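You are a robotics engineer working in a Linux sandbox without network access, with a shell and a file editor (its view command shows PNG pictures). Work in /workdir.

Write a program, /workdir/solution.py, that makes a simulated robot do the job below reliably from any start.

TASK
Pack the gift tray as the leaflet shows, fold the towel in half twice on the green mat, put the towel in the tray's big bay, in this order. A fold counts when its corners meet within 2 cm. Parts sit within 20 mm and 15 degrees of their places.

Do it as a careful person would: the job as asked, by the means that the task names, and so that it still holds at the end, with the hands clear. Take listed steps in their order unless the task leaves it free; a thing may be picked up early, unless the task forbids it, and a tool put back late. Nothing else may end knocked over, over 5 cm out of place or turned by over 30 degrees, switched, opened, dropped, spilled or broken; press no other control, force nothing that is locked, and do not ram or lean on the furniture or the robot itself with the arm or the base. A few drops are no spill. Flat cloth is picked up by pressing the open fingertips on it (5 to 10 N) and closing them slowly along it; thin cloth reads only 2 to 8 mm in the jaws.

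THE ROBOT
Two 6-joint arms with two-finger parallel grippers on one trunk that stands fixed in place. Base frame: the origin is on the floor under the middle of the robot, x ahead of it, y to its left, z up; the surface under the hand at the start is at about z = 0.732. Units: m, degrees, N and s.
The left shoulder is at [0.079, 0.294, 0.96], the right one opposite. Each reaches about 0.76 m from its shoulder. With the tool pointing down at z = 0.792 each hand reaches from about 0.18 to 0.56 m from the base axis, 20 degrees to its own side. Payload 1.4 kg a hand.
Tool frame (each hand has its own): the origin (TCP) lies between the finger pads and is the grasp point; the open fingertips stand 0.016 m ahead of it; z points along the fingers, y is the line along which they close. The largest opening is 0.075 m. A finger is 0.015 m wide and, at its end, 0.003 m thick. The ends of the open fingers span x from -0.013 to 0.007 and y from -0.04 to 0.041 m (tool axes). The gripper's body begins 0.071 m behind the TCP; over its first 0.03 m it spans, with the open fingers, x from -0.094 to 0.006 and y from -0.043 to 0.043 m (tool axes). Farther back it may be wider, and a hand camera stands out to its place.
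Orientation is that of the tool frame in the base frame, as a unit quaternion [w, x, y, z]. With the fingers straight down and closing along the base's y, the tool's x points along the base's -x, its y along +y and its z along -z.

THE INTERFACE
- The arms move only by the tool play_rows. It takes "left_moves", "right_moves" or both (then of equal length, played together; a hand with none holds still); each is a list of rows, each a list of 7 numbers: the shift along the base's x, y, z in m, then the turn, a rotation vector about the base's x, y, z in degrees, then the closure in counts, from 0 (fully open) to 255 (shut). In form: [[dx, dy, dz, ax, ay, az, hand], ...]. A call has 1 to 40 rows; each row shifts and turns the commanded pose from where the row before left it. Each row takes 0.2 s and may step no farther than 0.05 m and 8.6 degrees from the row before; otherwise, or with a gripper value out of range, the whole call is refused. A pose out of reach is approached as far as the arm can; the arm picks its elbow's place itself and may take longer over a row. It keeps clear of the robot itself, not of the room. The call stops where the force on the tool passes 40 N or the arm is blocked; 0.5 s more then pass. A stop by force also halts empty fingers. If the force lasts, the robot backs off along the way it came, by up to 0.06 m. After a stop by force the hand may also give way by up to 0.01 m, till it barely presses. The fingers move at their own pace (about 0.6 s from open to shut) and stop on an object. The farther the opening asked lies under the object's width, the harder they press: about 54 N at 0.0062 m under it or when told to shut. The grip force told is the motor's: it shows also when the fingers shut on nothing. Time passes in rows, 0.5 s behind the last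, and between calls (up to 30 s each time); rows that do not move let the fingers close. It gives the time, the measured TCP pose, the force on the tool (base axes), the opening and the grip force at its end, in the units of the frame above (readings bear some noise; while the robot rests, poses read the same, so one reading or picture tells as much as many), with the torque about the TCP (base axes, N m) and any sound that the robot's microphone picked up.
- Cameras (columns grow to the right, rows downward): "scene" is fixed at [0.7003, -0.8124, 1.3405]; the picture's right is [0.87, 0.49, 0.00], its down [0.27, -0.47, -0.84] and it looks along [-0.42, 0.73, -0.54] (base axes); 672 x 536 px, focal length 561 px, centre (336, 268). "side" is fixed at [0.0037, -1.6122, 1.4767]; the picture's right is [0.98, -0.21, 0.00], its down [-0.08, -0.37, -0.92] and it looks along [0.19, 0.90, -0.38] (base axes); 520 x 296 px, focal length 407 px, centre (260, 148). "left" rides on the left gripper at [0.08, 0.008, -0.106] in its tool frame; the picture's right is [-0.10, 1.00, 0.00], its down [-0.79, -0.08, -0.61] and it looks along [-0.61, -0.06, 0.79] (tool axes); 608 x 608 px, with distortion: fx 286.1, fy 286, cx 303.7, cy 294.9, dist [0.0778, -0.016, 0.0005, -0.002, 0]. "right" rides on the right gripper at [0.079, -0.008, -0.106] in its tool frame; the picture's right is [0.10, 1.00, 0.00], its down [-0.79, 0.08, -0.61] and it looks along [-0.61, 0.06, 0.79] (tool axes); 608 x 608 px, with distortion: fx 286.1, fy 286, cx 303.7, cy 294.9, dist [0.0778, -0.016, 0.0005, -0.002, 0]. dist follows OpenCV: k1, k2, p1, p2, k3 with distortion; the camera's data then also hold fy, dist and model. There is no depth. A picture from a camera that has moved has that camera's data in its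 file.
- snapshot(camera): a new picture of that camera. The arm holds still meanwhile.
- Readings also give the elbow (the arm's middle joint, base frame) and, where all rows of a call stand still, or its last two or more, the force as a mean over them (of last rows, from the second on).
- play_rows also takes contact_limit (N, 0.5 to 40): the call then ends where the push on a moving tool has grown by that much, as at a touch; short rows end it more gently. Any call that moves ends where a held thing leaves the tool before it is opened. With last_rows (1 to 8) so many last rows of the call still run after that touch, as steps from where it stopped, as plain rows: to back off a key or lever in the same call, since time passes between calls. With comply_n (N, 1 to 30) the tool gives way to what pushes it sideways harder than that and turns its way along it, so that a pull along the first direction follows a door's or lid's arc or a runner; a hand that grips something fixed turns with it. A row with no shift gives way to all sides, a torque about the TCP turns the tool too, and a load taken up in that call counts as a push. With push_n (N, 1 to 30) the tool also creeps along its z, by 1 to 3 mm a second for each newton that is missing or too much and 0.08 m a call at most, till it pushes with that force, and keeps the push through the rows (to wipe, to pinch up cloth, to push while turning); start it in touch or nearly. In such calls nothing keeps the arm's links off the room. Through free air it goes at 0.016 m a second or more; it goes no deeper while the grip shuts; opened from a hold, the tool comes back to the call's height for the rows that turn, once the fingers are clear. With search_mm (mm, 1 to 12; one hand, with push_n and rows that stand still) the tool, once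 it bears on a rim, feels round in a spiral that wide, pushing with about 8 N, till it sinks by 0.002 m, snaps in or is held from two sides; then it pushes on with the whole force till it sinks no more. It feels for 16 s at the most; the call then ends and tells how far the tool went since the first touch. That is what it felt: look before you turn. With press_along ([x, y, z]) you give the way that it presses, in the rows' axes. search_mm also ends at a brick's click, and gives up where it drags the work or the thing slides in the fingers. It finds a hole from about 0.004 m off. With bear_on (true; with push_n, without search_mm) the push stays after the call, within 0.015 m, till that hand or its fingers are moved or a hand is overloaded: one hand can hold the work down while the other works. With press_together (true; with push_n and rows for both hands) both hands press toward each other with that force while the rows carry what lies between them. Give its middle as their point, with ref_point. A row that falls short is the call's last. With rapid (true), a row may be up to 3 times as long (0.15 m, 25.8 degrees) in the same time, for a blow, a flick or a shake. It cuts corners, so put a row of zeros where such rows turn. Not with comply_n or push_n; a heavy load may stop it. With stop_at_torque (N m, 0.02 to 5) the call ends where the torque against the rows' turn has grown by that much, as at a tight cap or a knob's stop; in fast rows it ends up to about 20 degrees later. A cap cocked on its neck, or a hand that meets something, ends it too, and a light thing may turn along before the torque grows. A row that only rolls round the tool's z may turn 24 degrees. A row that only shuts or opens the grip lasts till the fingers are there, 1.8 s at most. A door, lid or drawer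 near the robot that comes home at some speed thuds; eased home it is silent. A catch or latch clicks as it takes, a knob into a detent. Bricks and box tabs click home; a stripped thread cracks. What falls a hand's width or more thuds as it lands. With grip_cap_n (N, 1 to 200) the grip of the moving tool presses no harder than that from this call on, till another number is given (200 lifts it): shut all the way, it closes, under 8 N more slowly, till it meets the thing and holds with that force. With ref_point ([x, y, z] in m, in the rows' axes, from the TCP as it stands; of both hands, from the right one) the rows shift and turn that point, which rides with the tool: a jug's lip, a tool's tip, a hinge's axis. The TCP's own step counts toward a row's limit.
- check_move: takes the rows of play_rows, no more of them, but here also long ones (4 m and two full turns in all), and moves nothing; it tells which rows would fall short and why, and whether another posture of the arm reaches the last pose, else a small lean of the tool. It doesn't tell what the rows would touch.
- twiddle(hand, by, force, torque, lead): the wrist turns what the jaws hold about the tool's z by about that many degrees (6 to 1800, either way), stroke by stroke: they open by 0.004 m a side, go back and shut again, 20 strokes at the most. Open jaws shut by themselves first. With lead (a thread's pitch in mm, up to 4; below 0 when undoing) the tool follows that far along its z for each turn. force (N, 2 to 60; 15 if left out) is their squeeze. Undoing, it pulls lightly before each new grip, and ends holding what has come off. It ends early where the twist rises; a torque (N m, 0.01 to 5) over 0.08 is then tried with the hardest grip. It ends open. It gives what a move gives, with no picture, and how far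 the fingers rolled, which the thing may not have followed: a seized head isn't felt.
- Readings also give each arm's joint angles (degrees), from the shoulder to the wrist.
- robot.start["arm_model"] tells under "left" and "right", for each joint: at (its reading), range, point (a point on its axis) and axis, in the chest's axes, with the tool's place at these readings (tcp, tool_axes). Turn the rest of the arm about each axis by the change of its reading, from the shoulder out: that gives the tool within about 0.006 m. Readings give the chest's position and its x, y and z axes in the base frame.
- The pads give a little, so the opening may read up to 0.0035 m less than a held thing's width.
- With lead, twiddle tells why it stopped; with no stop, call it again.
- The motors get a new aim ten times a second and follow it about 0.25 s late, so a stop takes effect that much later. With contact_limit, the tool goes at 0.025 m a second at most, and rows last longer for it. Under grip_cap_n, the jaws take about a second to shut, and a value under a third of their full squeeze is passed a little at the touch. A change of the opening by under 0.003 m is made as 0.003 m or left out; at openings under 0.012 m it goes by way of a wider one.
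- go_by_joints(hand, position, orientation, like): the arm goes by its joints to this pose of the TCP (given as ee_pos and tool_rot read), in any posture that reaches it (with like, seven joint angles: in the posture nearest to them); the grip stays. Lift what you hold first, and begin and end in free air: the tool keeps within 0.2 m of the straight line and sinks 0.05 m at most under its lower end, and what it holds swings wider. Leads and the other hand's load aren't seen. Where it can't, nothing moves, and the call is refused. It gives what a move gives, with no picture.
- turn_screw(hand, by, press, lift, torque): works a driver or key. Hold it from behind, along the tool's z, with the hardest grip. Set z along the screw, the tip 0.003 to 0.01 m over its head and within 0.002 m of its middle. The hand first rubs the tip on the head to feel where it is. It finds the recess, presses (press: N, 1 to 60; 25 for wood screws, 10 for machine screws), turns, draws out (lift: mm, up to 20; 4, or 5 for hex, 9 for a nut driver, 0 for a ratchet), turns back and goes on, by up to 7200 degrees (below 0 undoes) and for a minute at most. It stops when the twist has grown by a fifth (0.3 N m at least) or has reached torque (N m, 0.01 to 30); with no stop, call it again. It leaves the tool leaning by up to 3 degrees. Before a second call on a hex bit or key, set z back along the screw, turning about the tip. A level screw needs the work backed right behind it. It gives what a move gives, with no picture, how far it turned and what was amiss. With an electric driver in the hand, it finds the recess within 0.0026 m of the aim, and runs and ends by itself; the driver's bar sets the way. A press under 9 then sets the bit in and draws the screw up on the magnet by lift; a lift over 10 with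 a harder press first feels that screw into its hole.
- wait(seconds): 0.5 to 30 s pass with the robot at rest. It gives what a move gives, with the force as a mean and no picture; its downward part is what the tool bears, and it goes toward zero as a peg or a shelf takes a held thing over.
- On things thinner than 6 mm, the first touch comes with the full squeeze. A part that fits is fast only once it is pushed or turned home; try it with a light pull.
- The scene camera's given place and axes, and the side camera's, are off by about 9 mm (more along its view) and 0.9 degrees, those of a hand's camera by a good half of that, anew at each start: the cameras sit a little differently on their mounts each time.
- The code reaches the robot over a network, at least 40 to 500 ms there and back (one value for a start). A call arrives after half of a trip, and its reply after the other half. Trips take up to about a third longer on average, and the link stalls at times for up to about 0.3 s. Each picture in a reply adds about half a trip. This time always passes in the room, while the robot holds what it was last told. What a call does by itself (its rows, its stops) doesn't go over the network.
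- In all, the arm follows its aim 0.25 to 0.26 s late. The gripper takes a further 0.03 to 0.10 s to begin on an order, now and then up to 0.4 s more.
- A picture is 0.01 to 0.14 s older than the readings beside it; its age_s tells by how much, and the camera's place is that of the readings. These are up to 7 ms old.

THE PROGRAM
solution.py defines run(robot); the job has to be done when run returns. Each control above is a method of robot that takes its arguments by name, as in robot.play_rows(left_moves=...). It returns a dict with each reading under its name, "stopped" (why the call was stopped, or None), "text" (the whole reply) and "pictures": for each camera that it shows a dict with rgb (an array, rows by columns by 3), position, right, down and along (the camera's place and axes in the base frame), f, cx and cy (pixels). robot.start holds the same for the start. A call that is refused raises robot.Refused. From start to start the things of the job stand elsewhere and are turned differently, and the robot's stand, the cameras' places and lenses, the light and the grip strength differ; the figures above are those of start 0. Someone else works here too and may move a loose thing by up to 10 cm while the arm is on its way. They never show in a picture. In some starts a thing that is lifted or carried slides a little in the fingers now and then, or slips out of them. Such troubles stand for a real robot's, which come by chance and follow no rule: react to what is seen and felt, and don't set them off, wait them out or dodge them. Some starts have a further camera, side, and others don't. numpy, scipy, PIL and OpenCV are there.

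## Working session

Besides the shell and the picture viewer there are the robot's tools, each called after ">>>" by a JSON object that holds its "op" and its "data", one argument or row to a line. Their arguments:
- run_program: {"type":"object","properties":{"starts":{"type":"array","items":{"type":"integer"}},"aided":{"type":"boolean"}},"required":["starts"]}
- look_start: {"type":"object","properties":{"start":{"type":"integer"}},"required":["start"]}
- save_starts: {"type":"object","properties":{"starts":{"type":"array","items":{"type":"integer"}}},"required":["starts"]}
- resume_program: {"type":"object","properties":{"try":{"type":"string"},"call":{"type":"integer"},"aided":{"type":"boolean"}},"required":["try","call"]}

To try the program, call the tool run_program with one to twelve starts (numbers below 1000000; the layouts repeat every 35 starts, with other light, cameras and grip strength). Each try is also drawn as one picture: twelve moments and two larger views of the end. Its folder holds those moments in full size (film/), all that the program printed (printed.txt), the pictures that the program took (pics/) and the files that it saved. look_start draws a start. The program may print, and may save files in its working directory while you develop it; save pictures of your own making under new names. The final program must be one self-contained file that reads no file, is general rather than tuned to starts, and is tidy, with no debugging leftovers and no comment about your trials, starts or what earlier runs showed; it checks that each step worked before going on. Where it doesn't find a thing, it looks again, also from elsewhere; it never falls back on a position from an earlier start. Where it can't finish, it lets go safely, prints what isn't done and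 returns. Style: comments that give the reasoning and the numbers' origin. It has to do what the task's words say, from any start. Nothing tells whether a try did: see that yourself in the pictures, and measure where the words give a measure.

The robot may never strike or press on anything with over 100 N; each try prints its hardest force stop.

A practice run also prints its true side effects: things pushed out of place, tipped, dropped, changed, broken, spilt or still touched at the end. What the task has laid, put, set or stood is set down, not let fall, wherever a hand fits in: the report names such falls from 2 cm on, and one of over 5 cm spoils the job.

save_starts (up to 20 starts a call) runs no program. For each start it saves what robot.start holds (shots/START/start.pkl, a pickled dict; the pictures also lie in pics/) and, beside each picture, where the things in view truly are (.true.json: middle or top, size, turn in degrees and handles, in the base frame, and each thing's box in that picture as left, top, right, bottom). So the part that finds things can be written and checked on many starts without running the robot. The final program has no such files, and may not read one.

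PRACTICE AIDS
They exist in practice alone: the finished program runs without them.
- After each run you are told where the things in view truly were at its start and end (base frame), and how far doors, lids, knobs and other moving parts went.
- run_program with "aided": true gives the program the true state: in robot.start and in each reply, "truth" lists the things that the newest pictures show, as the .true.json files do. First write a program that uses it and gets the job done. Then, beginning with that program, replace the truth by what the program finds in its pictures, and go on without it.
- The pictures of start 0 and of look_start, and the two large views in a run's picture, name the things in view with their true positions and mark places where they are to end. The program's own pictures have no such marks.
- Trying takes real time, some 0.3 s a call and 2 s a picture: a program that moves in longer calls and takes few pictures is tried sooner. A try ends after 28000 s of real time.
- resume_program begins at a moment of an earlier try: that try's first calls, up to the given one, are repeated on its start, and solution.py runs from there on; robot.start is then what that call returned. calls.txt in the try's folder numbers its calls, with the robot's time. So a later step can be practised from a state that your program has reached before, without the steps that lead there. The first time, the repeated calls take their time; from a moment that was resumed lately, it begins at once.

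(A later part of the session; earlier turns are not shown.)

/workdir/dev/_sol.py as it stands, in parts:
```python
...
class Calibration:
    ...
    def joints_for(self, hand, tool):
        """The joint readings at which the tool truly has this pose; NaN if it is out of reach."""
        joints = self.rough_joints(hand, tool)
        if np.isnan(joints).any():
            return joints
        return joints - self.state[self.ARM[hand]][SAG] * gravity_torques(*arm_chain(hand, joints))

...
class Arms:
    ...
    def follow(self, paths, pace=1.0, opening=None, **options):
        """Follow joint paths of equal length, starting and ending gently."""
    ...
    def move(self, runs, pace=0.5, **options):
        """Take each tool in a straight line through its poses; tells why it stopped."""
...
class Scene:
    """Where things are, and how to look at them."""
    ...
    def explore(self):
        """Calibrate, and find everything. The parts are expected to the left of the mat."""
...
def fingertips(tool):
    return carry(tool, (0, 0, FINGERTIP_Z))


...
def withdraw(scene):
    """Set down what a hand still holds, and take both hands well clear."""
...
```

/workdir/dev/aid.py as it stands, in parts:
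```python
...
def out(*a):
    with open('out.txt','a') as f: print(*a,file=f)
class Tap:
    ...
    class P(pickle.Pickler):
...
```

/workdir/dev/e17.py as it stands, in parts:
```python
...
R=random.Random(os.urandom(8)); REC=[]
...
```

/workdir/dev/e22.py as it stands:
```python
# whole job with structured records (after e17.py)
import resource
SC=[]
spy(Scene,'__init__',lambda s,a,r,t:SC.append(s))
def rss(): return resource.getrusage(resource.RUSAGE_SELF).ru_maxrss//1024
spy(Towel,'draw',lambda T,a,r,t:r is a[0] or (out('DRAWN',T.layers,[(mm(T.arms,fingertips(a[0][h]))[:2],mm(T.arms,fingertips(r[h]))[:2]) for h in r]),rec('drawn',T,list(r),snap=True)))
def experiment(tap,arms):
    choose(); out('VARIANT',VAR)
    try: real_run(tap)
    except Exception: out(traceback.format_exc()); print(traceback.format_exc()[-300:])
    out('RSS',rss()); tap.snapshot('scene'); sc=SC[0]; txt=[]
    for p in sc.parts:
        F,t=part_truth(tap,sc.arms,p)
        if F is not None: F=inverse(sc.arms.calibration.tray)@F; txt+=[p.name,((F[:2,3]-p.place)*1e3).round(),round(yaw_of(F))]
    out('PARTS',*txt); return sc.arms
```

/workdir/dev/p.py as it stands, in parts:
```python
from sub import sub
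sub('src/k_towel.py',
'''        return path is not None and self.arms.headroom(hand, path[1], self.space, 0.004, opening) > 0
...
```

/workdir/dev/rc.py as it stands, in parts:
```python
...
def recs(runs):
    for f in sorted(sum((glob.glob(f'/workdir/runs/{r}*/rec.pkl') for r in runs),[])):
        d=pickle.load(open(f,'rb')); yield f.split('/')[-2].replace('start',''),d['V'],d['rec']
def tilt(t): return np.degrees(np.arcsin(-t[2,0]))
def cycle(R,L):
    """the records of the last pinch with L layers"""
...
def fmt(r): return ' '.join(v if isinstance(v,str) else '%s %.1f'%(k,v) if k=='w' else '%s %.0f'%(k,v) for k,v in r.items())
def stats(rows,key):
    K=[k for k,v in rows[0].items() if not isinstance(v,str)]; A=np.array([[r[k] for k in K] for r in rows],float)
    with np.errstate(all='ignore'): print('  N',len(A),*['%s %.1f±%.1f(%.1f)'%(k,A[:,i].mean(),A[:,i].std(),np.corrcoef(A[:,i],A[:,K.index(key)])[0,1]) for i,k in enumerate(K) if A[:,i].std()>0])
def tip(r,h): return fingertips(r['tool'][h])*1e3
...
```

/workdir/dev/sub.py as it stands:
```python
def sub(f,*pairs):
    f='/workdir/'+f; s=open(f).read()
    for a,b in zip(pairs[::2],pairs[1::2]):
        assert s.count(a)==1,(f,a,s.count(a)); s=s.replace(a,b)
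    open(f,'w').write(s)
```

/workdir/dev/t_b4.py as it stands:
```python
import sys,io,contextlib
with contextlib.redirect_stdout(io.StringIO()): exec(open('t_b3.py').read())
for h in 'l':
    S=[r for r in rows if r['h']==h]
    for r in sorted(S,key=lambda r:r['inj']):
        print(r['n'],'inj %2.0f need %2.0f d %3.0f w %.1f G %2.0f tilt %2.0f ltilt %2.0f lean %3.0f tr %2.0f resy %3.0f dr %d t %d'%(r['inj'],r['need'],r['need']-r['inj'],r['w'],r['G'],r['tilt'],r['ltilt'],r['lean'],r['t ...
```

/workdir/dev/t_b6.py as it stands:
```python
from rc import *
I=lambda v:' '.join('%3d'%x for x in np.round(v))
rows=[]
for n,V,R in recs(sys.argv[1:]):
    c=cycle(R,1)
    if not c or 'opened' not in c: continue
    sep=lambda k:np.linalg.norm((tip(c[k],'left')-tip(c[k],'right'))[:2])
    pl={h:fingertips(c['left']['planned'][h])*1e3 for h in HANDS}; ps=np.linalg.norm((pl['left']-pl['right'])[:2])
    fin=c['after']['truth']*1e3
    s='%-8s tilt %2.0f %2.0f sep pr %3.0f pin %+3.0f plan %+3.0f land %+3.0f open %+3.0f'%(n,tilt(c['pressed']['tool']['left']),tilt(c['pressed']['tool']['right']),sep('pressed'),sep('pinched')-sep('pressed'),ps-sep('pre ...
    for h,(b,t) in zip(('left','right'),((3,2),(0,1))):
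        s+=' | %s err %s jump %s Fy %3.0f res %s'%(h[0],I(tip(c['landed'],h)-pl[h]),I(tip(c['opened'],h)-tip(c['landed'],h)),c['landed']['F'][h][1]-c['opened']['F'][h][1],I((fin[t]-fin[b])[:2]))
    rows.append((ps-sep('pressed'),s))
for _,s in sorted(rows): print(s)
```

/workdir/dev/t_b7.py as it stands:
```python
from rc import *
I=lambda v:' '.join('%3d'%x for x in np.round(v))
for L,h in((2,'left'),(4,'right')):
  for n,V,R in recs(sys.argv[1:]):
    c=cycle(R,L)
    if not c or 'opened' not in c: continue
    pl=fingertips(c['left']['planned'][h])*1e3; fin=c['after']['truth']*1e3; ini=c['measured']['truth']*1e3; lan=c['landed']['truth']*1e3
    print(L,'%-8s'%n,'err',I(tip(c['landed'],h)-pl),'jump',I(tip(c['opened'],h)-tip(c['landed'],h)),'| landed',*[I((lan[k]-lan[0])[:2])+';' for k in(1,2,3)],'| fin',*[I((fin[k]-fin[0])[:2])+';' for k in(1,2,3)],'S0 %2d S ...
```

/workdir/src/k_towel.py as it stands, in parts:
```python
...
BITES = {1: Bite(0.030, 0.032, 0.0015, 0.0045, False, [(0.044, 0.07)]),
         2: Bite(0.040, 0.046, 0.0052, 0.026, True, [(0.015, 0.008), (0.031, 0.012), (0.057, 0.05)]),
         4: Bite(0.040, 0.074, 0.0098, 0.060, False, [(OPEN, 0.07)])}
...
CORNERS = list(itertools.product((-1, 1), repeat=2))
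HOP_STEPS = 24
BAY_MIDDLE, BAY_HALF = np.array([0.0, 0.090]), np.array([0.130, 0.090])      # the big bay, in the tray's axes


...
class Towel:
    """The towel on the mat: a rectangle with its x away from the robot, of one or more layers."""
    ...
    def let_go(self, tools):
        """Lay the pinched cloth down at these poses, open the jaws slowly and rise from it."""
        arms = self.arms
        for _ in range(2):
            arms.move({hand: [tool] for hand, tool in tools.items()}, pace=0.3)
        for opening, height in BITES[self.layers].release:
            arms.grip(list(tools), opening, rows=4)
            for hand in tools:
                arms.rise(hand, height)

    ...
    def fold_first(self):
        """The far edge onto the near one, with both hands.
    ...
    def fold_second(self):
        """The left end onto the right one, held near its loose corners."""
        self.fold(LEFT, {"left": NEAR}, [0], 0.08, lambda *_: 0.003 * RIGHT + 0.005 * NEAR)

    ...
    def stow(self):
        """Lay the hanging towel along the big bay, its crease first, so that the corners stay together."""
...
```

```bash
cd /workdir/dev; PYTHONPATH=. python3 - <<'EOF'
from sub import sub
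sub('src/k_towel.py',
"""        arms = self.arms
        for _ in range(2):
            arms.move({hand: [tool] for hand, tool in tools.items()}, pace=0.3)
        for opening, height in BITES[self.layers].release:
""",
"""        arms, missed = self.arms, dict.fromkeys(tools, 0.0)
        for _ in range(2):
            arms.move({hand: [tool] for hand, tool in tools.items()}, pace=0.3)
            for hand, tool in tools.items():
                missed[hand] = missed[hand] + arms.calibration.joints_for(hand, tool) - arms.joints[hand]
        # Two hands pull against each other through the cloth, harder with each stroke that falls
        # short. That is taken back, or they would spring apart as they open and drag the edge along.
        if len(tools) > 1:
            arms.follow({hand: [arms.joints[hand] - UNWIND * missed[hand]] for hand in tools}, pace=0.3)
        for opening, height in BITES[self.layers].release:
""",
"HOP_STEPS = 24\n","HOP_STEPS = 24\nUNWIND = 1.5\n")
EOF
cat > e23.py <<'EOF'
# towel only, after e17.py and e22.py
def choose(): VAR['un']=globals()['UNWIND']=R.choice((1.5,2.3))
def experiment(tap,arms):
    choose(); out('VARIANT',VAR); sc=Scene(arms); sc.explore(); T=Towel(sc)
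    try: T.fold_first(); T.fold_second(); T.stow()
    except Exception: out(traceback.format_exc()); print(traceback.format_exc()[-300:])
    withdraw(sc); return sc.arms
EOF
cat aid.py | tail -40; cd ..; python3 dev/build.py aid.py spy.py e12.py e17.py e22.py e23.py
```

```text
        for t in T: s.T[t['name']]=t
        return T
    def play_rows(s,**k):
        t=time.time(); r=s.robot.play_rows(**k); s.last=r; s.n+=1
        hs=[h for h in HANDS if h+'_moves' in k]
        out('#%d t%.1f (%.0f+%.1f)'%(s.n,r['t'],t-s.t0,time.time()-t),len(k[hs[0]+'_moves']),{a:b for a,b in k.items() if 'moves' not in a} or '',*[x for h in hs for x in (h[0],r[h+'_ee_pos'],np.delete(r[h+'_joint angles'],2).round().astype(int),'F',r[h+'_contact_force'],'w',r[h+'_gripper_width'],r[h+'_grasp_force'])],r['stopped'] or '', [l for l in r['text'].split('\n') if 'sound' in l.lower() or 'heard' in l.lower()] or '')
        return r
    def wait(s,**k):
        r=s.robot.wait(**k); s.last=r; s.n+=1; out('!WAIT #%d'%s.n); return r
    def snapshot(s,camera):
        t=time.time(); r=s.robot.snapshot(camera=camera); s.n+=1; T=s.note(r)
        s.log.append(dict(n=s.n,cam=camera,pic=dict(r['pictures'][camera]),truth=T,read={k:v for k,v in s.last.items() if k not in('pictures','truth','text')}))
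        out('#%d snap'%s.n,camera,'idx',len(s.log)-1,'(%.1f)'%(time.time()-t))
        return r
    def save(s,**extra):
        pickle.dump(dict(log=s.log,T=s.T,**extra),open('log.pkl','wb'))
_pic=Arms.picture
def _picture(self,hand):
    v=_pic(self,hand); self.robot.log[-1].update(joints=v.joints,slack=v.slack,opening=v.opening,view=None); return v
Arms.picture=_picture
def gauge(arms,T):
    m=T['green mat']; return arms.calibration.mat@inverse(flat_pose(*m['top'][:2],MAT_Z,wrap(m['yaw']+90,180)))
NAMES=['blue left-foot slide','blue right-foot slide','soap bar','nail brush','bubble bath']
real_run=run
def run(robot):
    tap=Tap(robot); arms=Arms(tap)
    try: arms=experiment(tap,arms) or arms
    except Exception: out(traceback.format_exc()); print(traceback.format_exc().strip().split("\n")[-1])
    tap.save(state=arms.calibration.state,cov=arms.calibration.covariance,gains=arms.gains)
def checkpoint(tap,obj):
    class P(pickle.Pickler):
        def persistent_id(s,o):
            if o is tap: return 'tap'
            if isinstance(o,type) and o.__name__ in globals() and globals()[o.__name__] is o: return 'cls:'+o.__name__
    with open('ck_%d.pkl'%tap.n,'wb') as f: P(f).dump((obj,tap.T))
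    out('CHECKPOINT',tap.n)
def restore(tap,run,n):
    class U(pickle.Unpickler):
        def persistent_load(s,p): return tap if p=='tap' else globals()[p[4:]]
    obj,T=U(open(f'/workdir/runs/{run}/ck_{n}.pkl','rb')).load(); tap.T={**T,**tap.T}; tap.n=n; return obj
```

>>> {"op": "run_program", "data": {
  "starts": [48,60,61,53,55,49,44,74,54,56],
  "aided": true
}}

```text
start 48: the program ran to its end; ended at 329 s after 130 calls; force stops 0; side effects: none; picture: runs/045_start48/film.png
truly, at the start (base frame, m): blue left-foot slide middle [0.348, 0.428, 0.761], turned 99.0 degrees; blue right-foot slide middle [0.445, 0.277, 0.761], turned 92.0 degrees; soap bar middle [0.665, 0.28, 0.743], turned 174.0 degrees; nail brush middle [0.561, 0.407, 0.743], turned 43.0 degrees; bubble bath middle [0.644, 0.413, 0.766], turned -140.0 degrees; towel middle [0.445, -0.014, 0.735], its own corners [[0.32, -0.217, 0.735], [0.582, -0.201, 0.736], [0.564, 0.181, 0.735], [0.302, 0.165, 0.735]], 100% lying open; green mat top [0.445, -0.015, 0.732], turned -90.0 degrees; tray's big bay top [0.445, -0.35, 0.735], turned -90.0 degrees
truly, at the end (base frame, m): blue left-foot slide middle [0.348, 0.428, 0.761], turned 99.0 degrees; blue right-foot slide middle [0.445, 0.279, 0.761], turned 89.0 degrees; soap bar middle [0.665, 0.28, 0.743], turned 174.0 degrees; nail brush middle [0.561, 0.407, 0.743], turned 43.0 degrees; bubble bath middle [0.644, 0.413, 0.766], turned -140.0 degrees; towel middle [0.45, -0.356, 0.748], its own corners [[0.543, -0.411, 0.738], [0.553, -0.41, 0.744], [0.547, -0.408, 0.75], [0.542, -0.41, 0.757]], 26% lying open; green mat top [0.445, -0.015, 0.732], turned -90.0 degrees; tray's big bay top [0.445, -0.35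, 0.735], turned -90.0 degrees; gift tray middle [0.445, -0.44, 0.748], turned -90.0 degrees; small grey right-foot slide middle [0.505, -0.717, 0.761], turned 93.0 degrees

start 60: the program ran to its end; ended at 314 s after 134 calls; force stops 0; side effects: none; picture: runs/045_start60/film.png
truly, at the start (base frame, m): blue left-foot slide middle [0.415, 0.348, 0.761], turned 84.0 degrees; blue right-foot slide middle [0.442, 0.204, 0.761], turned -92.0 degrees; soap bar middle [0.669, 0.177, 0.743], turned -6.0 degrees; nail brush middle [0.578, 0.324, 0.743], turned -62.0 degrees; bubble bath middle [0.65, 0.267, 0.766], turned 36.0 degrees; towel middle [0.445, -0.064, 0.735], its own corners [[0.32, -0.267, 0.735], [0.582, -0.251, 0.736], [0.564, 0.131, 0.735], [0.302, 0.115, 0.735]], 100% lying open; green mat top [0.445, -0.065, 0.732], turned -90.0 degrees; tray's big bay top [0.445, -0.4, 0.735], turned -90.0 degrees
truly, at the end (base frame, m): blue left-foot slide middle [0.415, 0.348, 0.761], turned 84.0 degrees; blue right-foot slide middle [0.442, 0.204, 0.761], turned -92.0 degrees; soap bar middle [0.669, 0.177, 0.743], turned -6.0 degrees; nail brush middle [0.578, 0.324, 0.743], turned -62.0 degrees; bubble bath middle [0.65, 0.267, 0.766], turned 36.0 degrees; towel middle [0.446, -0.41, 0.748], its own corners [[0.543, -0.457, 0.738], [0.552, -0.453, 0.742], [0.548, -0.45, 0.749], [0.541, -0.458, 0.755]], 26% lying open; green mat top [0.445, -0.065, 0.732], turned -90.0 degrees; tray's big bay top [0.445, -0.4, 0.735], turned -90.0 degrees; gift tray middle [0.445, -0.49, 0.748], turned -90.0 degrees

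start 61: the program ran to its end; ended at 329 s after 133 calls; force stops 0; side effects: none; picture: runs/045_start61/film.png
truly, at the start (base frame, m): blue left-foot slide middle [0.374, 0.448, 0.761], turned 78.0 degrees; blue right-foot slide middle [0.404, 0.299, 0.761], turned -95.0 degrees; soap bar middle [0.538, 0.484, 0.743], turned -7.0 degrees; nail brush middle [0.574, 0.318, 0.743], turned 55.0 degrees; bubble bath middle [0.708, 0.247, 0.766], turned -88.0 degrees; towel middle [0.445, 0.036, 0.735], its own corners [[0.32, -0.167, 0.735], [0.582, -0.151, 0.736], [0.564, 0.231, 0.735], [0.302, 0.215, 0.735]], 100% lying open; green mat top [0.445, 0.035, 0.732], turned -90.0 degrees; tray's big bay top [0.445, -0.3, 0.735], turned -90.0 degrees; gift tray middle [0.445, -0.39, 0.748], turned -90.0 degrees
truly, at the end (base frame, m): blue left-foot slide middle [0.374, 0.448, 0.761], turned 78.0 degrees; blue right-foot slide middle [0.404, 0.299, 0.761], turned -95.0 degrees; soap bar middle [0.538, 0.484, 0.743], turned -7.0 degrees; nail brush middle [0.574, 0.318, 0.743], turned 55.0 degrees; bubble bath middle [0.708, 0.247, 0.766], turned -88.0 degrees; towel middle [0.453, -0.301, 0.748], its own corners [[0.543, -0.36, 0.738], [0.552, -0.355, 0.741], [0.549, -0.355, 0.748], [0.543, -0.365, 0.755]], 26% lying open; green mat top [0.445, 0.035, 0.732], turned -90.0 degrees; tray's big bay top [0.445, -0.3, 0.735], turned -90.0 degrees; gift tray middle [0.445, -0.39, 0.748], turned -90.0 degrees; small grey right-foot slide middle [0.505, -0.667, 0.761], turned 93.0 degrees

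start 53: the program ran to its end; ended at 282 s after 129 calls; force stops 0; side effects: none; picture: runs/045_start53/film.png
truly, at the start (base frame, m): blue left-foot slide middle [0.394, 0.346, 0.761], turned 86.0 degrees; blue right-foot slide middle [0.356, 0.216, 0.761], turned -96.0 degrees; soap bar middle [0.546, 0.339, 0.743], turned 0.0 degrees; nail brush middle [0.614, 0.244, 0.743], turned -143.0 degrees; bubble bath middle [0.52, 0.237, 0.766], turned -169.0 degrees; towel middle [0.445, -0.064, 0.735], its own corners [[0.32, -0.267, 0.735], [0.582, -0.25, 0.736], [0.564, 0.131, 0.735], [0.302, 0.115, 0.735]], 100% lying open; green mat top [0.445, -0.065, 0.732], turned -90.0 degrees; tray's big bay top [0.445, -0.4, 0.735], turned -90.0 degrees
truly, at the end (base frame, m): blue left-foot slide middle [0.394, 0.346, 0.761], turned 86.0 degrees; blue right-foot slide middle [0.356, 0.216, 0.761], turned -96.0 degrees; soap bar middle [0.546, 0.339, 0.743], turned 0.0 degrees; nail brush middle [0.614, 0.244, 0.743], turned -143.0 degrees; bubble bath middle [0.52, 0.237, 0.766], turned -169.0 degrees; towel middle [0.447, -0.406, 0.748], its own corners [[0.539, -0.46, 0.738], [0.55, -0.458, 0.741], [0.549, -0.452, 0.748], [0.543, -0.449, 0.756]], 26% lying open; green mat top [0.445, -0.065, 0.732], turned -90.0 degrees; tray's big bay top [0.445, -0.4, 0.735], turned -90.0 degrees; gift tray middle [0.445, -0.49, 0.748], turned -90.0 degrees

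start 55: the program ran to its end; ended at 325 s after 131 calls; force stops 0; side effects: none; picture: runs/045_start55/film.png
truly, at the start (base frame, m): blue left-foot slide middle [0.397, 0.309, 0.761], turned 87.0 degrees; blue right-foot slide middle [0.356, 0.19, 0.761], turned -92.0 degrees; soap bar middle [0.749, 0.242, 0.743], turned -20.0 degrees; nail brush middle [0.407, 0.39, 0.743], turned 1.0 degrees; bubble bath middle [0.552, 0.246, 0.766], turned -85.0 degrees; towel middle [0.445, -0.064, 0.735], its own corners [[0.32, -0.267, 0.735], [0.582, -0.251, 0.736], [0.564, 0.131, 0.735], [0.302, 0.115, 0.735]], 100% lying open; green mat top [0.445, -0.065, 0.732], turned -90.0 degrees; tray's big bay top [0.445, -0.4, 0.735], turned -90.0 degrees; gift tray middle [0.445, -0.49, 0.748], turned -90.0 degrees
truly, at the end (base frame, m): blue left-foot slide middle [0.397, 0.309, 0.761], turned 87.0 degrees; blue right-foot slide middle [0.356, 0.19, 0.761], turned -92.0 degrees; soap bar middle [0.749, 0.242, 0.743], turned -20.0 degrees; nail brush middle [0.407, 0.39, 0.743], turned 1.0 degrees; bubble bath middle [0.552, 0.246, 0.766], turned -85.0 degrees; towel middle [0.444, -0.401, 0.748], its own corners [[0.527, -0.468, 0.738], [0.538, -0.468, 0.743], [0.529, -0.472, 0.75], [0.521, -0.473, 0.755]], 26% lying open; green mat top [0.445, -0.065, 0.732], turned -90.0 degrees; tray's big bay top [0.445, -0.4, 0.735], turned -90.0 degrees; gift tray middle [0.445, -0.49, 0.748], turned -90.0 degrees

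start 49: the program ran to its end; ended at 309 s after 132 calls; force stops 0; side effects: none; picture: runs/045_start49/film.png
truly, at the start (base frame, m): blue left-foot slide middle [0.45, 0.398, 0.761], turned 83.0 degrees; blue right-foot slide middle [0.417, 0.263, 0.761], turned -91.0 degrees; soap bar middle [0.721, 0.227, 0.743], turned -22.0 degrees; nail brush middle [0.627, 0.359, 0.743], turned 144.0 degrees; bubble bath middle [0.574, 0.293, 0.766], turned 179.0 degrees; towel middle [0.445, -0.014, 0.735], its own corners [[0.32, -0.217, 0.735], [0.582, -0.201, 0.736], [0.564, 0.181, 0.735], [0.302, 0.165, 0.735]], 100% lying open; green mat top [0.445, -0.015, 0.732], turned -90.0 degrees; tray's big bay top [0.445, -0.35, 0.735], turned -90.0 degrees
truly, at the end (base frame, m): blue left-foot slide middle [0.45, 0.398, 0.761], turned 83.0 degrees; blue right-foot slide middle [0.417, 0.263, 0.761], turned -91.0 degrees; soap bar middle [0.721, 0.227, 0.743], turned -22.0 degrees; nail brush middle [0.627, 0.359, 0.743], turned 144.0 degrees; bubble bath middle [0.574, 0.293, 0.766], turned 179.0 degrees; towel middle [0.445, -0.353, 0.748], its own corners [[0.538, -0.407, 0.738], [0.546, -0.405, 0.743], [0.542, -0.405, 0.749], [0.537, -0.408, 0.757]], 26% lying open; green mat top [0.445, -0.015, 0.732], turned -90.0 degrees; tray's big bay top [0.445, -0.35, 0.735], turned -90.0 degrees; gift tray middle [0.445, -0.44, 0.748], turned -90.0 degrees; small grey right-foot slide middle [0.505, -0.717, 0.761], turned 93.0 degrees

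start 44: the program ran to its end; ended at 282 s after 132 calls; force stops 0; side effects: none; picture: runs/045_start44/film.png
truly, at the start (base frame, m): blue left-foot slide middle [0.371, 0.404, 0.761], turned -113.0 degrees; blue right-foot slide middle [0.363, 0.267, 0.761], turned -85.0 degrees; soap bar middle [0.67, 0.422, 0.743], turned 80.0 degrees; nail brush middle [0.64, 0.337, 0.743], turned 75.0 degrees; bubble bath middle [0.56, 0.221, 0.766], turned -112.0 degrees; towel middle [0.395, -0.014, 0.735], its own corners [[0.27, -0.217, 0.735], [0.532, -0.2, 0.736], [0.514, 0.181, 0.735], [0.252, 0.165, 0.735]], 100% lying open; green mat top [0.395, -0.015, 0.732], turned -90.0 degrees; tray's big bay top [0.395, -0.35, 0.735], turned -90.0 degrees
truly, at the end (base frame, m): blue left-foot slide middle [0.371, 0.404, 0.761], turned -113.0 degrees; blue right-foot slide middle [0.363, 0.267, 0.761], turned -85.0 degrees; soap bar middle [0.67, 0.422, 0.743], turned 80.0 degrees; nail brush middle [0.64, 0.337, 0.743], turned 75.0 degrees; bubble bath middle [0.56, 0.221, 0.766], turned -112.0 degrees; towel middle [0.401, -0.35, 0.748], its own corners [[0.488, -0.41, 0.738], [0.5, -0.406, 0.743], [0.493, -0.41, 0.749], [0.491, -0.409, 0.757]], 26% lying open; green mat top [0.395, -0.015, 0.732], turned -90.0 degrees; tray's big bay top [0.395, -0.35, 0.735], turned -90.0 degrees; gift tray middle [0.395, -0.44, 0.748], turned -90.0 degrees; small grey right-foot slide middle [0.455, -0.717, 0.761], turned 93.0 degrees

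start 74: the program ran to its end; ended at 306 s after 133 calls; force stops 0; side effects: none; picture: runs/045_start74/film.png
truly, at the start (base frame, m): blue left-foot slide middle [0.392, 0.329, 0.761], turned 77.0 degrees; blue right-foot slide middle [0.318, 0.208, 0.761], turned -89.0 degrees; soap bar middle [0.667, 0.294, 0.743], turned -77.0 degrees; nail brush middle [0.513, 0.198, 0.743], turned 87.0 degrees; bubble bath middle [0.663, 0.132, 0.766], turned -45.0 degrees; towel middle [0.395, -0.064, 0.735], its own corners [[0.27, -0.267, 0.735], [0.532, -0.251, 0.736], [0.514, 0.131, 0.735], [0.252, 0.115, 0.735]], 100% lying open; green mat top [0.395, -0.065, 0.732], turned -90.0 degrees; tray's big bay top [0.395, -0.4, 0.735], turned -90.0 degrees; gift tray middle [0.395, -0.49, 0.748], turned -90.0 degrees
truly, at the end (base frame, m): blue left-foot slide middle [0.392, 0.329, 0.761], turned 77.0 degrees; blue right-foot slide middle [0.318, 0.208, 0.761], turned -89.0 degrees; soap bar middle [0.667, 0.294, 0.743], turned -77.0 degrees; nail brush middle [0.513, 0.198, 0.743], turned 87.0 degrees; bubble bath middle [0.663, 0.132, 0.766], turned -45.0 degrees; towel middle [0.4, -0.4, 0.748], its own corners [[0.49, -0.456, 0.738], [0.501, -0.457, 0.743], [0.498, -0.456, 0.749], [0.491, -0.451, 0.755]], 26% lying open; green mat top [0.395, -0.065, 0.732], turned -90.0 degrees; tray's big bay top [0.395, -0.4, 0.735], turned -90.0 degrees; gift tray middle [0.395, -0.49, 0.748], turned -90.0 degrees

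start 54: the program ran to its end; ended at 298 s after 133 calls; force stops 0; side effects: none; picture: runs/045_start54/film.png
truly, at the start (base frame, m): blue left-foot slide middle [0.429, 0.401, 0.761], turned 87.0 degrees; blue right-foot slide middle [0.43, 0.294, 0.761], turned -91.0 degrees; soap bar middle [0.607, 0.363, 0.743], turned -97.0 degrees; nail brush middle [0.734, 0.46, 0.743], turned 3.0 degrees; bubble bath middle [0.485, 0.495, 0.766], turned 53.0 degrees; towel middle [0.495, 0.036, 0.735], its own corners [[0.37, -0.167, 0.735], [0.632, -0.151, 0.736], [0.614, 0.231, 0.735], [0.352, 0.215, 0.735]], 100% lying open; green mat top [0.495, 0.035, 0.732], turned -90.0 degrees; tray's big bay top [0.495, -0.3, 0.735], turned -90.0 degrees
truly, at the end (base frame, m): blue left-foot slide middle [0.429, 0.401, 0.761], turned 87.0 degrees; blue right-foot slide middle [0.43, 0.294, 0.761], turned -91.0 degrees; soap bar middle [0.607, 0.363, 0.743], turned -97.0 degrees; nail brush middle [0.734, 0.46, 0.743], turned 3.0 degrees; bubble bath middle [0.485, 0.495, 0.766], turned 53.0 degrees; towel middle [0.491, -0.306, 0.748], its own corners [[0.583, -0.358, 0.738], [0.591, -0.355, 0.742], [0.593, -0.354, 0.748], [0.588, -0.358, 0.757]], 26% lying open; green mat top [0.495, 0.035, 0.732], turned -90.0 degrees; tray's big bay top [0.495, -0.3, 0.735], turned -90.0 degrees; gift tray middle [0.495, -0.39, 0.748], turned -90.0 degrees; small grey right-foot slide middle [0.555, -0.667, 0.761], turned 93.0 degrees

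start 56: the program ran to its end; ended at 338 s after 138 calls; force stops 0; side effects: none; picture: runs/045_start56/film.png
truly, at the start (base frame, m): blue left-foot slide middle [0.415, 0.349, 0.761], turned 88.0 degrees; blue right-foot slide middle [0.435, 0.25, 0.761], turned -92.0 degrees; soap bar middle [0.756, 0.206, 0.743], turned -59.0 degrees; nail brush middle [0.648, 0.307, 0.743], turned 73.0 degrees; bubble bath middle [0.357, 0.434, 0.766], turned 175.0 degrees; towel middle [0.495, -0.014, 0.735], its own corners [[0.37, -0.217, 0.735], [0.632, -0.2, 0.736], [0.614, 0.181, 0.735], [0.352, 0.165, 0.735]], 100% lying open; green mat top [0.495, -0.015, 0.732], turned -90.0 degrees; tray's big bay top [0.495, -0.35, 0.735], turned -90.0 degrees
truly, at the end (base frame, m): blue left-foot slide middle [0.415, 0.349, 0.761], turned 88.0 degrees; blue right-foot slide middle [0.435, 0.25, 0.761], turned -92.0 degrees; soap bar middle [0.756, 0.206, 0.743], turned -59.0 degrees; nail brush middle [0.648, 0.307, 0.743], turned 73.0 degrees; bubble bath middle [0.357, 0.434, 0.766], turned 175.0 degrees; towel middle [0.492, -0.352, 0.748], its own corners [[0.58, -0.411, 0.738], [0.589, -0.41, 0.743], [0.589, -0.414, 0.748], [0.582, -0.404, 0.755]], 26% lying open; green mat top [0.495, -0.015, 0.732], turned -90.0 degrees; tray's big bay top [0.495, -0.35, 0.735], turned -90.0 degrees; gift tray middle [0.495, -0.44, 0.748], turned -90.0 degrees
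```

```bash
cd /workdir/dev; sed -i "s/s='%-8s tilt/s=str(V.get('un',''))+' %-8s tilt/" t_b6.py; python3 t_b6.py 045 | sort; python3 t_b4.py 045; python3 t_b7.py 045 | cut -c1-10,45-200
```

```text
1.5 045_48   tilt 28 32 sep pr 317 pin  -1 plan  +3 land  -6 open  +5 | l err   9  -4   6 jump  -3   4  -1 Fy   0 res  -4 -10 | r err   2   5   0 jump  -1  -6   0 Fy   3 res  -3  -5
1.5 045_53   tilt 40 32 sep pr 315 pin  -6 plan  +1 land  -0 open  +8 | l err   3  -1   0 jump  -4   5  -2 Fy  -1 res  -6 -14 | r err   3   0   1 jump  -2  -3  -1 Fy   1 res  -3  -6
1.5 045_54   tilt 40 45 sep pr 309 pin  -1 plan  -0 land  -1 open +10 | l err   3   0  -1 jump  -2   4  -2 Fy  -0 res   2 -10 | r err   2   1   0 jump  -3  -7  -2 Fy   2 res   3   0
1.5 045_55   tilt 20 28 sep pr 314 pin  -4 plan  +3 land  -2 open +13 | l err   2  -4  -1 jump  -2   8  -2 Fy   1 res  -2 -13 | r err   0   2   0 jump  -4  -7  -1 Fy   1 res  -3  -5
1.5 045_56   tilt 45 45 sep pr 309 pin  -1 plan  +2 land  -6 open  +6 | l err   9  -6   5 jump   0   4   0 Fy   0 res -12 -13 | r err   3   2   0 jump  -5  -8  -2 Fy   1 res   2  -7
1.5 045_61   tilt 24 28 sep pr 315 pin  -3 plan  +3 land  -1 open  +7 | l err   5   0   3 jump   0   4   0 Fy   0 res   4 -11 | r err   3   4   0 jump  -1  -4  -1 Fy  -0 res   0  -6
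1.5 045_74   tilt 24  8 sep pr 319 pin  +1 plan  +4 land  -1 open  +6 | l err   1  -2  -1 jump  -1   4  -1 Fy  -1 res -15 -12 | r err   4   2  -1 jump   0  -2   0 Fy   2 res  -7  -4
2.3 045_44   tilt  8  8 sep pr 315 pin  +1 plan  +3 land  -2 open  -2 | l err   3  -2   0 jump   3  -1   0 Fy   0 res  -6 -15 | r err   2   3   1 jump   0  -1   0 Fy   1 res  -3  -2
2.3 045_49   tilt 24 28 sep pr 316 pin  -4 plan  +1 land  -4 open  +5 | l err   0  -1  -2 jump  -1   4  -1 Fy   0 res   0 -14 | r err   5   4   2 jump  -1  -5   0 Fy   0 res   0  -4
2.3 045_60   tilt 32 32 sep pr 313 pin  -4 plan  +1 land  -2 open  +6 | l err   5  -2  -1 jump   3   4   0 Fy  -0 res   3 -14 | r err   7   1   4 jump   1  -4   0 Fy   2 res  -2  -3
045_53 inj  8 need 16 d   9 w 4.4 G 10 tilt 40 ltilt  9 lean -17 tr  3 resy -14 dr 0 t 1 {'un': 1.5}
045_61 inj  9 need  6 d  -3 w 2.2 G 55 tilt 24 ltilt  8 lean -17 tr  5 resy -11 dr 0 t 1 {'un': 1.5}
045_48 inj  9 need 16 d   7 w 2.6 G 60 tilt 28 ltilt  8 lean -17 tr  9 resy -10 dr 0 t 1 {'un': 1.5}
045_55 inj 11 need 14 d   2 w 2.1 G 57 tilt 20 ltilt  8 lean -11 tr  2 resy -13 dr 0 t 1 {'un': 1.5}
045_54 inj 12 need 11 d  -2 w 2.2 G 57 tilt 40 ltilt  7 lean -12 tr  3 resy -10 dr 0 t 1 {'un': 1.5}
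045_49 inj 14 need 16 d   3 w 2.7 G 49 tilt 24 ltilt  7 lean -13 tr  0 resy -14 dr 0 t 1 {'un': 2.3}
045_60 inj 14 need 10 d  -4 w 2.5 G 52 tilt 32 ltilt  9 lean -15 tr  5 resy -14 dr 0 t 1 {'un': 2.3}
045_74 inj 17 need 30 d  13 w 7.4 G 10 tilt 24 ltilt  9 lean -16 tr  1 resy -12 dr 0 t 1 {'un': 1.5}
045_56 inj 23 need 35 d  12 w 2.7 G 50 tilt 45 ltilt  9 lean -15 tr  9 resy -13 dr 0 t 1 {'un': 1.5}
045_44 inj 23 need 31 d   8 w 2.8 G 59 tilt  8 ltilt  8 lean -12 tr  3 resy -15 dr 0 t 1 {'un': 2.3}
2 045_44  | landed  -4  -2;  -3   9;  15  48; | fin  -4  -1;  -5   4;   0   2; S0 382 S  6 tilt  8  8
2 045_48  | landed  -4  -3;  -1   6;  11  42; | fin  -4  -4;  -4   0;   1  -1; S0 380 S  5 tilt  7  8
2 045_49  | landed   0  -3;   0  12;  11  49; | fin  -2  -4;  -2  -2;  -3   0; S0 386 S  4 tilt  8  8
2 045_53  | landed  -2  -4;   0  11;  16  46; | fin  -1  -5;   1  -3;   8  -3; S0 387 S  9 tilt  8  8
2 045_54  | landed   2   0;   2  18;   9  49; | fin   2   0;   1  -3;  -2   1; S0 380 S  5 tilt  9 12
2 045_55  | landed  -4  -4;  -7  28;  10  54; | fin  -5  -4;  -6   1;  -4   6; S0 387 S 10 tilt  8  8
2 045_56  | landed   1  -3;  -2  16;  20  44; | fin   1  -4;  -3  -2;   7   7; S0 384 S 13 tilt  8 12
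2 045_60  | landed   0  -1;   2   8;  21  50; | fin  -1  -2;   1   0;  -3   3; S0 385 S  5 tilt  8  8
2 045_61  | landed  -1  -5;   1   4;   6  44; | fin  -1  -5;  -1  -3;  -5  -2; S0 387 S  5 tilt  8 12
2 045_74  | landed  -8  -3;  -3  23;  16  44; | fin  -8  -3;  -5  -4;   7   0; S0 385 S 15 tilt  8  8
4 045_44  | landed  -4 -12;  -2 -10; -24  -4; | fin  12   4;   5   0;   3   1; S0  6 S 12 tilt  8  5
4 045_48  | landed   8   0;   2   4; -18  10; | fin  10   1;   4   3;  -1   1; S0  5 S 11 tilt  8  5
4 045_49  | landed   3   3;   3   2; -18   6; | fin   8   2;   4   2;  -1  -1; S0  4 S  9 tilt  8  5
4 045_53  | landed   6   1;   4   4; -13  11; | fin  11   2;  10   8;   4  11; S0  9 S 12 tilt  8  5
4 045_54  | landed   0   7;  -7  -4; -28  -1; | fin   8   3;  10   4;   5   0; S0  5 S 10 tilt  8  5
4 045_55  | landed  -4  -8;  -4  -9; -31  -9; | fin  11   0;   2  -4;  -6  -5; S0 10 S 17 tilt  8  5
4 045_56  | landed   1   2;   0  -6; -14   5; | fin   9   1;   9  -3;   2   7; S0 13 S 12 tilt  8  5
4 045_60  | landed   1   4;  -2   2; -13  -4; | fin   9   4;   5   7;  -2  -1; S0  5 S 12 tilt  8  5
4 045_61  | landed  -3  -6;   1  -3;   5  -9; | fin   9   5;   6   5;   0  -5; S0  5 S 13 tilt  8  5
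4 045_74  | landed  -1 -10;  -1 -10; -13   1; | fin  11  -1;   8   0;   1   5; S0 15 S 11 tilt  8  5
```

```bash
cd /workdir/dev; cat > t_b8.py <<'EOF'
from rc import *
rows=[]
for n,V,R in recs(sys.argv[1:]):
    c=cycle(R,1)
    if not c: continue
    drawn=[r for r in R if r['kind']=='drawn' and r['layers']==1]
    if c['landed']['mat'][0,3]<.37 and not drawn: continue
    ini,pin,lan,fin=(c[k]['truth']*1e3 for k in('measured','pinched','landed','after'))
    for b,t,h in zip((0,3),(1,2),('right','left')):
        ok=c['pinched']['ok'][h]
        if not isinstance(ok,tuple): continue
        far=ok[1][0]*1e3
        if drawn: far=max(far,tip(drawn[-1],h)[0])
        seen=c['landed']['seen'][(-1,1 if h=='left' else -1)][0]*1e3
        inj=262-(far-seen); A=tip(c['landed'],h); flap=A[0]-fin[t,0]; tl=c['landed']['tool'][h]; P=c['pressed']['tool'][h]
        track=A[0]-fingertips(c['left']['planned'][h])[0]*1e3; need=flap+(fin[b,0]-seen)-track
        e=np.interp(tip(c['pressed'],h)[1],ini[[1,2],1],ini[[1,2],0])
        rows.append(dict(n=n,h=h[0],inj=inj,need=need,flap=flap,seenerr=seen-lan[b,0],slide=lan[b,0]-ini[b,0],shut=tip(c['shut'],h)[0]-e,far=far-e,pin=tip(c['pinched'],h)[0]-e,cz=lan[t,2]-A[2],cx=lan[t,0]-A[0],w=c['pinched']['w'][h]*1e3,G=c['pinched']['G'][h],tilt=tilt(P),skew=np.degrees(np.arctan2(abs(P[1,1]),abs(P[0,1]))),dr=float(bool(drawn)),t=c['tries']))
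if __name__=='__main__':
  for h in 'lr':
    for r in sorted((r for r in rows if r['h']==h),key=lambda r:r['inj']):
        if r['inj']>12.5: print(fmt(r))
    stats([r for r in rows if r['h']==h],'need')
EOF
python3 t_b8.py 038 039 040 041 042 043 044 045
```

```text
044_10 l inj 13 need 18 flap 15 seenerr -3 slide 8 shut -7 far -6 pin -7 cz 15 cx -6 w 2.8 G 54 tilt 16 skew 0 dr 0 t 2
039_159 l inj 13 need 11 flap 11 seenerr -1 slide 14 shut -2 far -2 pin -7 cz 12 cx -6 w 2.2 G 59 tilt 40 skew 18 dr 0 t 1
038_124 l inj 13 need 9 flap 10 seenerr -1 slide 16 shut -0 far -0 pin -4 cz 10 cx -7 w 2.0 G 60 tilt 40 skew 18 dr 0 t 1
045_49 l inj 14 need 16 flap 14 seenerr -3 slide 12 shut -6 far -6 pin -10 cz 11 cx -7 w 2.7 G 49 tilt 24 skew 15 dr 0 t 1
038_106 l inj 14 need 16 flap 15 seenerr -1 slide 10 shut -8 far -7 pin -7 cz 11 cx -7 w 2.4 G 54 tilt 12 skew 1 dr 0 t 1
045_60 l inj 14 need 10 flap 20 seenerr -3 slide 14 shut -4 far -4 pin -7 cz 12 cx -10 w 2.5 G 52 tilt 32 skew 9 dr 0 t 1
039_158 l inj 17 need 29 flap 33 seenerr -1 slide 14 shut -5 far -5 pin -10 cz 16 cx -10 w 3.2 G 50 tilt 40 skew 2 dr 0 t 1
041_21 l inj 17 need 23 flap 22 seenerr -2 slide 19 shut -1 far -1 pin -7 cz 14 cx -9 w 4.4 G 6 tilt 44 skew 13 dr 0 t 1
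045_74 l inj 17 need 30 flap 29 seenerr -2 slide 13 shut -8 far -8 pin -9 cz 17 cx 4 w 7.4 G 10 tilt 24 skew 0 dr 0 t 1
044_25 l inj 18 need 30 flap 35 seenerr -1 slide 18 shut -2 far -2 pin -6 cz 17 cx -5 w 2.6 G 58 tilt 32 skew 9 dr 0 t 1
044_39 l inj 18 need 30 flap 30 seenerr -2 slide 14 shut -7 far -7 pin -8 cz 17 cx -14 w 3.2 G 50 tilt 24 skew 0 dr 0 t 1
039_161 l inj 18 need 20 flap 25 seenerr -2 slide 23 shut 1 far 1 pin -5 cz 16 cx -5 w 2.6 G 50 tilt 40 skew 18 dr 0 t 1
039_147 l inj 20 need 25 flap 26 seenerr -3 slide 16 shut -8 far -8 pin -9 cz 15 cx -11 w 3.5 G 52 tilt 24 skew 0 dr 0 t 1
040_194 l inj 22 need 14 flap 17 seenerr -2 slide 25 shut 0 far 0 pin -4 cz 4 cx -3 w 2.5 G 60 tilt 40 skew 18 dr 0 t 1
041_52 l inj 23 need 26 flap 25 seenerr -2 slide 22 shut -4 far -4 pin -7 cz -1 cx 0 w 2.8 G 57 tilt 8 skew 2 dr 0 t 1
045_56 l inj 23 need 35 flap 43 seenerr -1 slide 27 shut 1 far 1 pin -6 cz 21 cx -0 w 2.7 G 50 tilt 45 skew 13 dr 0 t 1
045_44 l inj 23 need 31 flap 34 seenerr -1 slide 20 shut -7 far -6 pin -9 cz 12 cx 4 w 2.8 G 59 tilt 8 skew 1 dr 0 t 1
044_9 l inj 24 need 38 flap 39 seenerr -1 slide 21 shut -6 far -6 pin -8 cz 16 cx 3 w 2.9 G 59 tilt 8 skew 1 dr 0 t 1
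042_11 l inj 26 need 10 flap 6 seenerr -3 slide 24 shut -5 far 16 pin -6 cz 10 cx -1 w 4.7 G 9 tilt 8 skew 1 dr 1 t 2
043_34 l inj 27 need 30 flap 29 seenerr -1 slide 21 shut -6 far 2 pin -8 cz 10 cx -16 w 3.6 G 56 tilt 8 skew 1 dr 1 t 3
  N 59 inj 12.5±5.3(0.8) need 14.1±8.7(1.0) flap 15.6±9.4(0.9) seenerr -1.6±1.0(-0.0) slide 14.0±10.0(0.2) shut -3.9±2.2(-0.3) far -0.8±8.6(-0.2) pin -6.5±1.9(-0.4) cz 6.7±7.0(0.7) cx -4.8±3.9(0.1) w 2.7±0.9(0.4) G 48.6±14.9(-0.0) tilt 20.8±12.2(0.2) skew 4.2±6.1(0.1) dr 0.1±0.3(-0.1) t 1.1±0.4(0.1)
045_55 r inj 13 need 3 flap 7 seenerr 3 slide 2 shut -6 far -6 pin -8 cz 20 cx -2 w 2.4 G 56 tilt 28 skew 5 dr 0 t 1
045_49 r inj 13 need 1 flap 8 seenerr 1 slide 4 shut -6 far -6 pin -8 cz 18 cx -1 w 2.3 G 50 tilt 28 skew 5 dr 0 t 1
044_26 r inj 13 need 3 flap 7 seenerr -1 slide 6 shut -6 far -6 pin -6 cz 22 cx -2 w 2.4 G 55 tilt 36 skew 4 dr 0 t 1
039_152 r inj 13 need 3 flap 3 seenerr -1 slide 5 shut -7 far -7 pin -9 cz 16 cx -3 w 2.3 G 52 tilt 32 skew 5 dr 0 t 1
042_8 r inj 13 need 4 flap 4 seenerr 1 slide 37 shut -3 far 26 pin -9 cz 10 cx -3 w 2.4 G 60 tilt 8 skew 3 dr 1 t 1
041_31 r inj 13 need 2 flap 5 seenerr 0 slide 6 shut -5 far -5 pin -9 cz 19 cx -1 w 2.4 G 52 tilt 32 skew 10 dr 0 t 1
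043_5 r inj 13 need 1 flap 1 seenerr -1 slide 14 shut -1 far 1 pin -4 cz 22 cx 1 w 2.4 G 49 tilt 36 skew 15 dr 0 t 1
039_145 r inj 13 need 2 flap 2 seenerr -1 slide 9 shut -5 far -3 pin -6 cz 15 cx 11 w 2.3 G 50 tilt 36 skew 15 dr 0 t 1
045_61 r inj 13 need 1 flap 5 seenerr 0 slide 8 shut -5 far -3 pin -7 cz 22 cx -1 w 2.4 G 55 tilt 28 skew 10 dr 0 t 1
038_123 r inj 13 need 2 flap 4 seenerr 1 slide 4 shut -7 far -7 pin -9 cz 19 cx -1 w 2.5 G 50 tilt 32 skew 10 dr 0 t 1
039_159 r inj 13 need 1 flap 3 seenerr -0 slide 13 shut 1 far 1 pin -6 cz 23 cx 5 w 2.2 G 60 tilt 45 skew 29 dr 0 t 1
041_50 r inj 13 need 1 flap 5 seenerr 4 slide 2 shut -5 far -5 pin -8 cz 21 cx -2 w 2.4 G 59 tilt 32 skew 5 dr 0 t 1
042_2 r inj 13 need 4 flap 4 seenerr -2 slide 11 shut -3 far -3 pin -8 cz 18 cx 1 w 2.6 G 54 tilt 24 skew 11 dr 0 t 1
038_112 r inj 13 need 1 flap 5 seenerr 1 slide 6 shut -5 far -5 pin -7 cz 19 cx 0 w 2.2 G 52 tilt 32 skew 5 dr 0 t 1
038_117 r inj 14 need 4 flap 3 seenerr -2 slide 7 shut -7 far -7 pin -8 cz 11 cx 3 w 2.3 G 52 tilt 32 skew 5 dr 0 t 1
044_24 r inj 14 need 5 flap 5 seenerr -1 slide 9 shut -4 far -4 pin -8 cz 21 cx -4 w 2.5 G 30 tilt 36 skew 5 dr 0 t 1
042_34 r inj 14 need 1 flap 10 seenerr 1 slide 20 shut -4 far 9 pin -9 cz 3 cx -0 w 2.4 G 56 tilt -12 skew 1 dr 1 t 1
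043_11 r inj 14 need 1 flap 3 seenerr 0 slide 24 shut -3 far 12 pin -8 cz 6 cx -1 w 2.5 G 50 tilt 8 skew 3 dr 1 t 1
042_3 r inj 14 need 3 flap 2 seenerr -0 slide 42 shut -5 far 30 pin -7 cz 12 cx -2 w 2.2 G 51 tilt 12 skew 3 dr 1 t 1
045_56 r inj 14 need -1 flap 2 seenerr -0 slide 15 shut 3 far 3 pin -4 cz 19 cx 11 w 2.4 G 50 tilt 45 skew 24 dr 0 t 1
038_107 r inj 14 need -0 flap 5 seenerr 3 slide 2 shut -8 far -7 pin -11 cz 19 cx -1 w 2.3 G 54 tilt 28 skew 10 dr 0 t 1
043_7 r inj 14 need 2 flap 3 seenerr 1 slide 7 shut -5 far -5 pin -9 cz 21 cx -1 w 3.4 G 8 tilt 32 skew 5 dr 0 t 1
044_12 r inj 15 need -1 flap -1 seenerr 0 slide 13 shut -6 far 0 pin -9 cz 19 cx -4 w 2.2 G 52 tilt 32 skew 5 dr 1 t 1
041_52 r inj 15 need 1 flap 4 seenerr 1 slide 4 shut -8 far -8 pin -9 cz 7 cx -2 w 2.5 G 57 tilt 8 skew 3 dr 0 t 1
043_33 r inj 15 need 6 flap 3 seenerr -2 slide 26 shut -6 far 11 pin -8 cz 6 cx -2 w 2.3 G 58 tilt 16 skew 4 dr 1 t 1
040_177 r inj 15 need 2 flap 3 seenerr 0 slide 8 shut -5 far -5 pin -10 cz 20 cx 1 w 2.7 G 51 tilt 24 skew 16 dr 0 t 1
041_21 r inj 15 need 2 flap 3 seenerr -1 slide 16 shut 2 far 2 pin -5 cz 24 cx 3 w 3.1 G 7 tilt 45 skew 24 dr 0 t 1
040_194 r inj 15 need 0 flap 3 seenerr 0 slide 14 shut 1 far 1 pin -4 cz 17 cx 11 w 2.5 G 60 tilt 45 skew 29 dr 0 t 1
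038_110 r inj 15 need 2 flap 5 seenerr -0 slide 14 shut -0 far -0 pin -6 cz 21 cx 2 w 2.5 G 50 tilt 36 skew 15 dr 0 t 1
040_180 r inj 15 need 3 flap 3 seenerr -1 slide 11 shut -4 far -4 pin -10 cz 21 cx 1 w 2.5 G 50 tilt 37 skew 14 dr 0 t 1
040_193 r inj 16 need 8 flap 12 seenerr 0 slide 8 shut -6 far -6 pin -11 cz 19 cx -0 w 2.6 G 49 tilt 32 skew 10 dr 0 t 1
040_187 r inj 16 need 8 flap 7 seenerr -2 slide 5 shut -5 far -4 pin -6 cz 21 cx -4 w 2.5 G 52 tilt 32 skew 5 dr 0 t 2
045_54 r inj 16 need 2 flap 4 seenerr -1 slide 17 shut 2 far 2 pin -5 cz 21 cx 7 w 2.7 G 60 tilt 45 skew 29 dr 0 t 1
039_161 r inj 16 need -0 flap 2 seenerr 0 slide 12 shut -2 far -2 pin -8 cz 23 cx 2 w 2.3 G 51 tilt 45 skew 24 dr 0 t 1
043_6 r inj 17 need 9 flap 8 seenerr -0 slide 2 shut -8 far -8 pin -12 cz 19 cx -6 w 2.3 G 57 tilt 8 skew 1 dr 0 t 2
044_10 r inj 17 need 8 flap 9 seenerr 1 slide 5 shut -6 far -6 pin -10 cz 19 cx -5 w 2.5 G 54 tilt 8 skew 2 dr 0 t 2
039_142 r inj 18 need 5 flap 9 seenerr 3 slide -1 shut -10 far -10 pin -14 cz 18 cx -0 w 2.5 G 54 tilt 25 skew 11 dr 0 t 2
045_53 r inj 18 need 8 flap 9 seenerr 0 slide 11 shut -5 far -5 pin -9 cz 21 cx -1 w 2.6 G 50 tilt 32 skew 10 dr 0 t 1
044_25 r inj 19 need 7 flap 10 seenerr 1 slide 12 shut -4 far -4 pin -8 cz 18 cx 9 w 2.6 G 58 tilt 32 skew 15 dr 0 t 1
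045_60 r inj 19 need 6 flap 13 seenerr 1 slide 12 shut -5 far -5 pin -7 cz 20 cx 6 w 2.5 G 58 tilt 32 skew 15 dr 0 t 1
039_158 r inj 20 need 8 flap 15 seenerr 2 slide 9 shut -7 far -7 pin -9 cz 20 cx -0 w 2.5 G 44 tilt 32 skew 10 dr 0 t 1
042_1 r inj 20 need 4 flap 7 seenerr 1 slide -3 shut -8 far -8 pin -10 cz 22 cx -5 w 2.6 G 54 tilt 8 skew 3 dr 0 t 2
042_11 r inj 22 need 11 flap 11 seenerr -1 slide 34 shut -4 far 14 pin -6 cz 18 cx -3 w 2.5 G 50 tilt 8 skew 3 dr 1 t 2
043_34 r inj 26 need 14 flap 16 seenerr 1 slide 16 shut -7 far -1 pin -8 cz 12 cx -2 w 2.6 G 56 tilt -12 skew 1 dr 1 t 3
  N 59 inj 14.1±3.2(0.6) need 3.2±3.2(1.0) flap 5.4±3.5(0.8) seenerr 0.3±1.4(-0.2) slide 9.8±8.5(0.1) shut -4.3±2.7(-0.4) far -1.7±7.4(-0.0) pin -7.8±1.9(-0.2) cz 16.4±6.0(0.1) cx -0.1±4.1(-0.2) w 2.5±0.2(-0.1) G 50.9±11.3(0.2) tilt 25.0±14.2(-0.3) skew 8.7±7.8(-0.3) dr 0.1±0.3(0.2) t 1.1±0.4(0.6)
```

```bash
cd /workdir/dev; cat > t_b9.py <<'EOF'
import sys
from t_b8 import *
G=(6,12,17,26)
for h,F in (('l',(7,11,24,30)),('r',(0,1,6,12))):
    S=[r for r in rows if r['h']==h]; x=np.array([r['inj'] for r in S]); y=np.array([r['need'] for r in S])
    A=np.array([np.interp(x,G,e) for e in np.eye(4)]).T; co=np.linalg.lstsq(A,y,rcond=None)[0]
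    e=y-np.interp(x,G,F); print(h,co.round(1),e.mean().round(1),e.std().round(1),np.sort(e).round().astype(int))
EOF
python3 t_b9.py 038 039 040 041 042 043 044 045; python3 t_b9.py 045
```

```text
l [ 7.3 11.1 26.6 25.8] 0.2 5.2 [-20 -13  -6  -5  -5  -5  -5  -4  -4  -3  -3  -3  -2  -2  -2  -2  -2  -2  -2  -2  -1  -1  -1  -1  -1  -1  -1   0   0   0   0   0   0   0   0   1   1   1   2   2   2   2   2   2   3   3   3   3   4   5   6   6   6   7
   7   7   8   9  17]
r [ 4.2  1.4  4.4 13.9] -0.0 2.6 [-5 -5 -4 -4 -4 -4 -3 -3 -3 -2 -2 -2 -2 -2 -2 -2 -2 -2 -2 -2 -1 -1 -1 -1 -1 -1 -1 -1  0  0  0  0  0  0  1  1  1  1  1  1  1  1  1  2  2  2  2  2  2  2  3  3  3  3  4  5  5  5  7]
l [17.3  8.8 27.3 35.9] 2.5 4.5 [-6 -3 -1  1  3  3  6  7  7  8]
r [ 6.1  1.4  1.3 27.9] -0.1 2.5 [-4 -3 -2 -2 -1  1  1  1  2  5]
```

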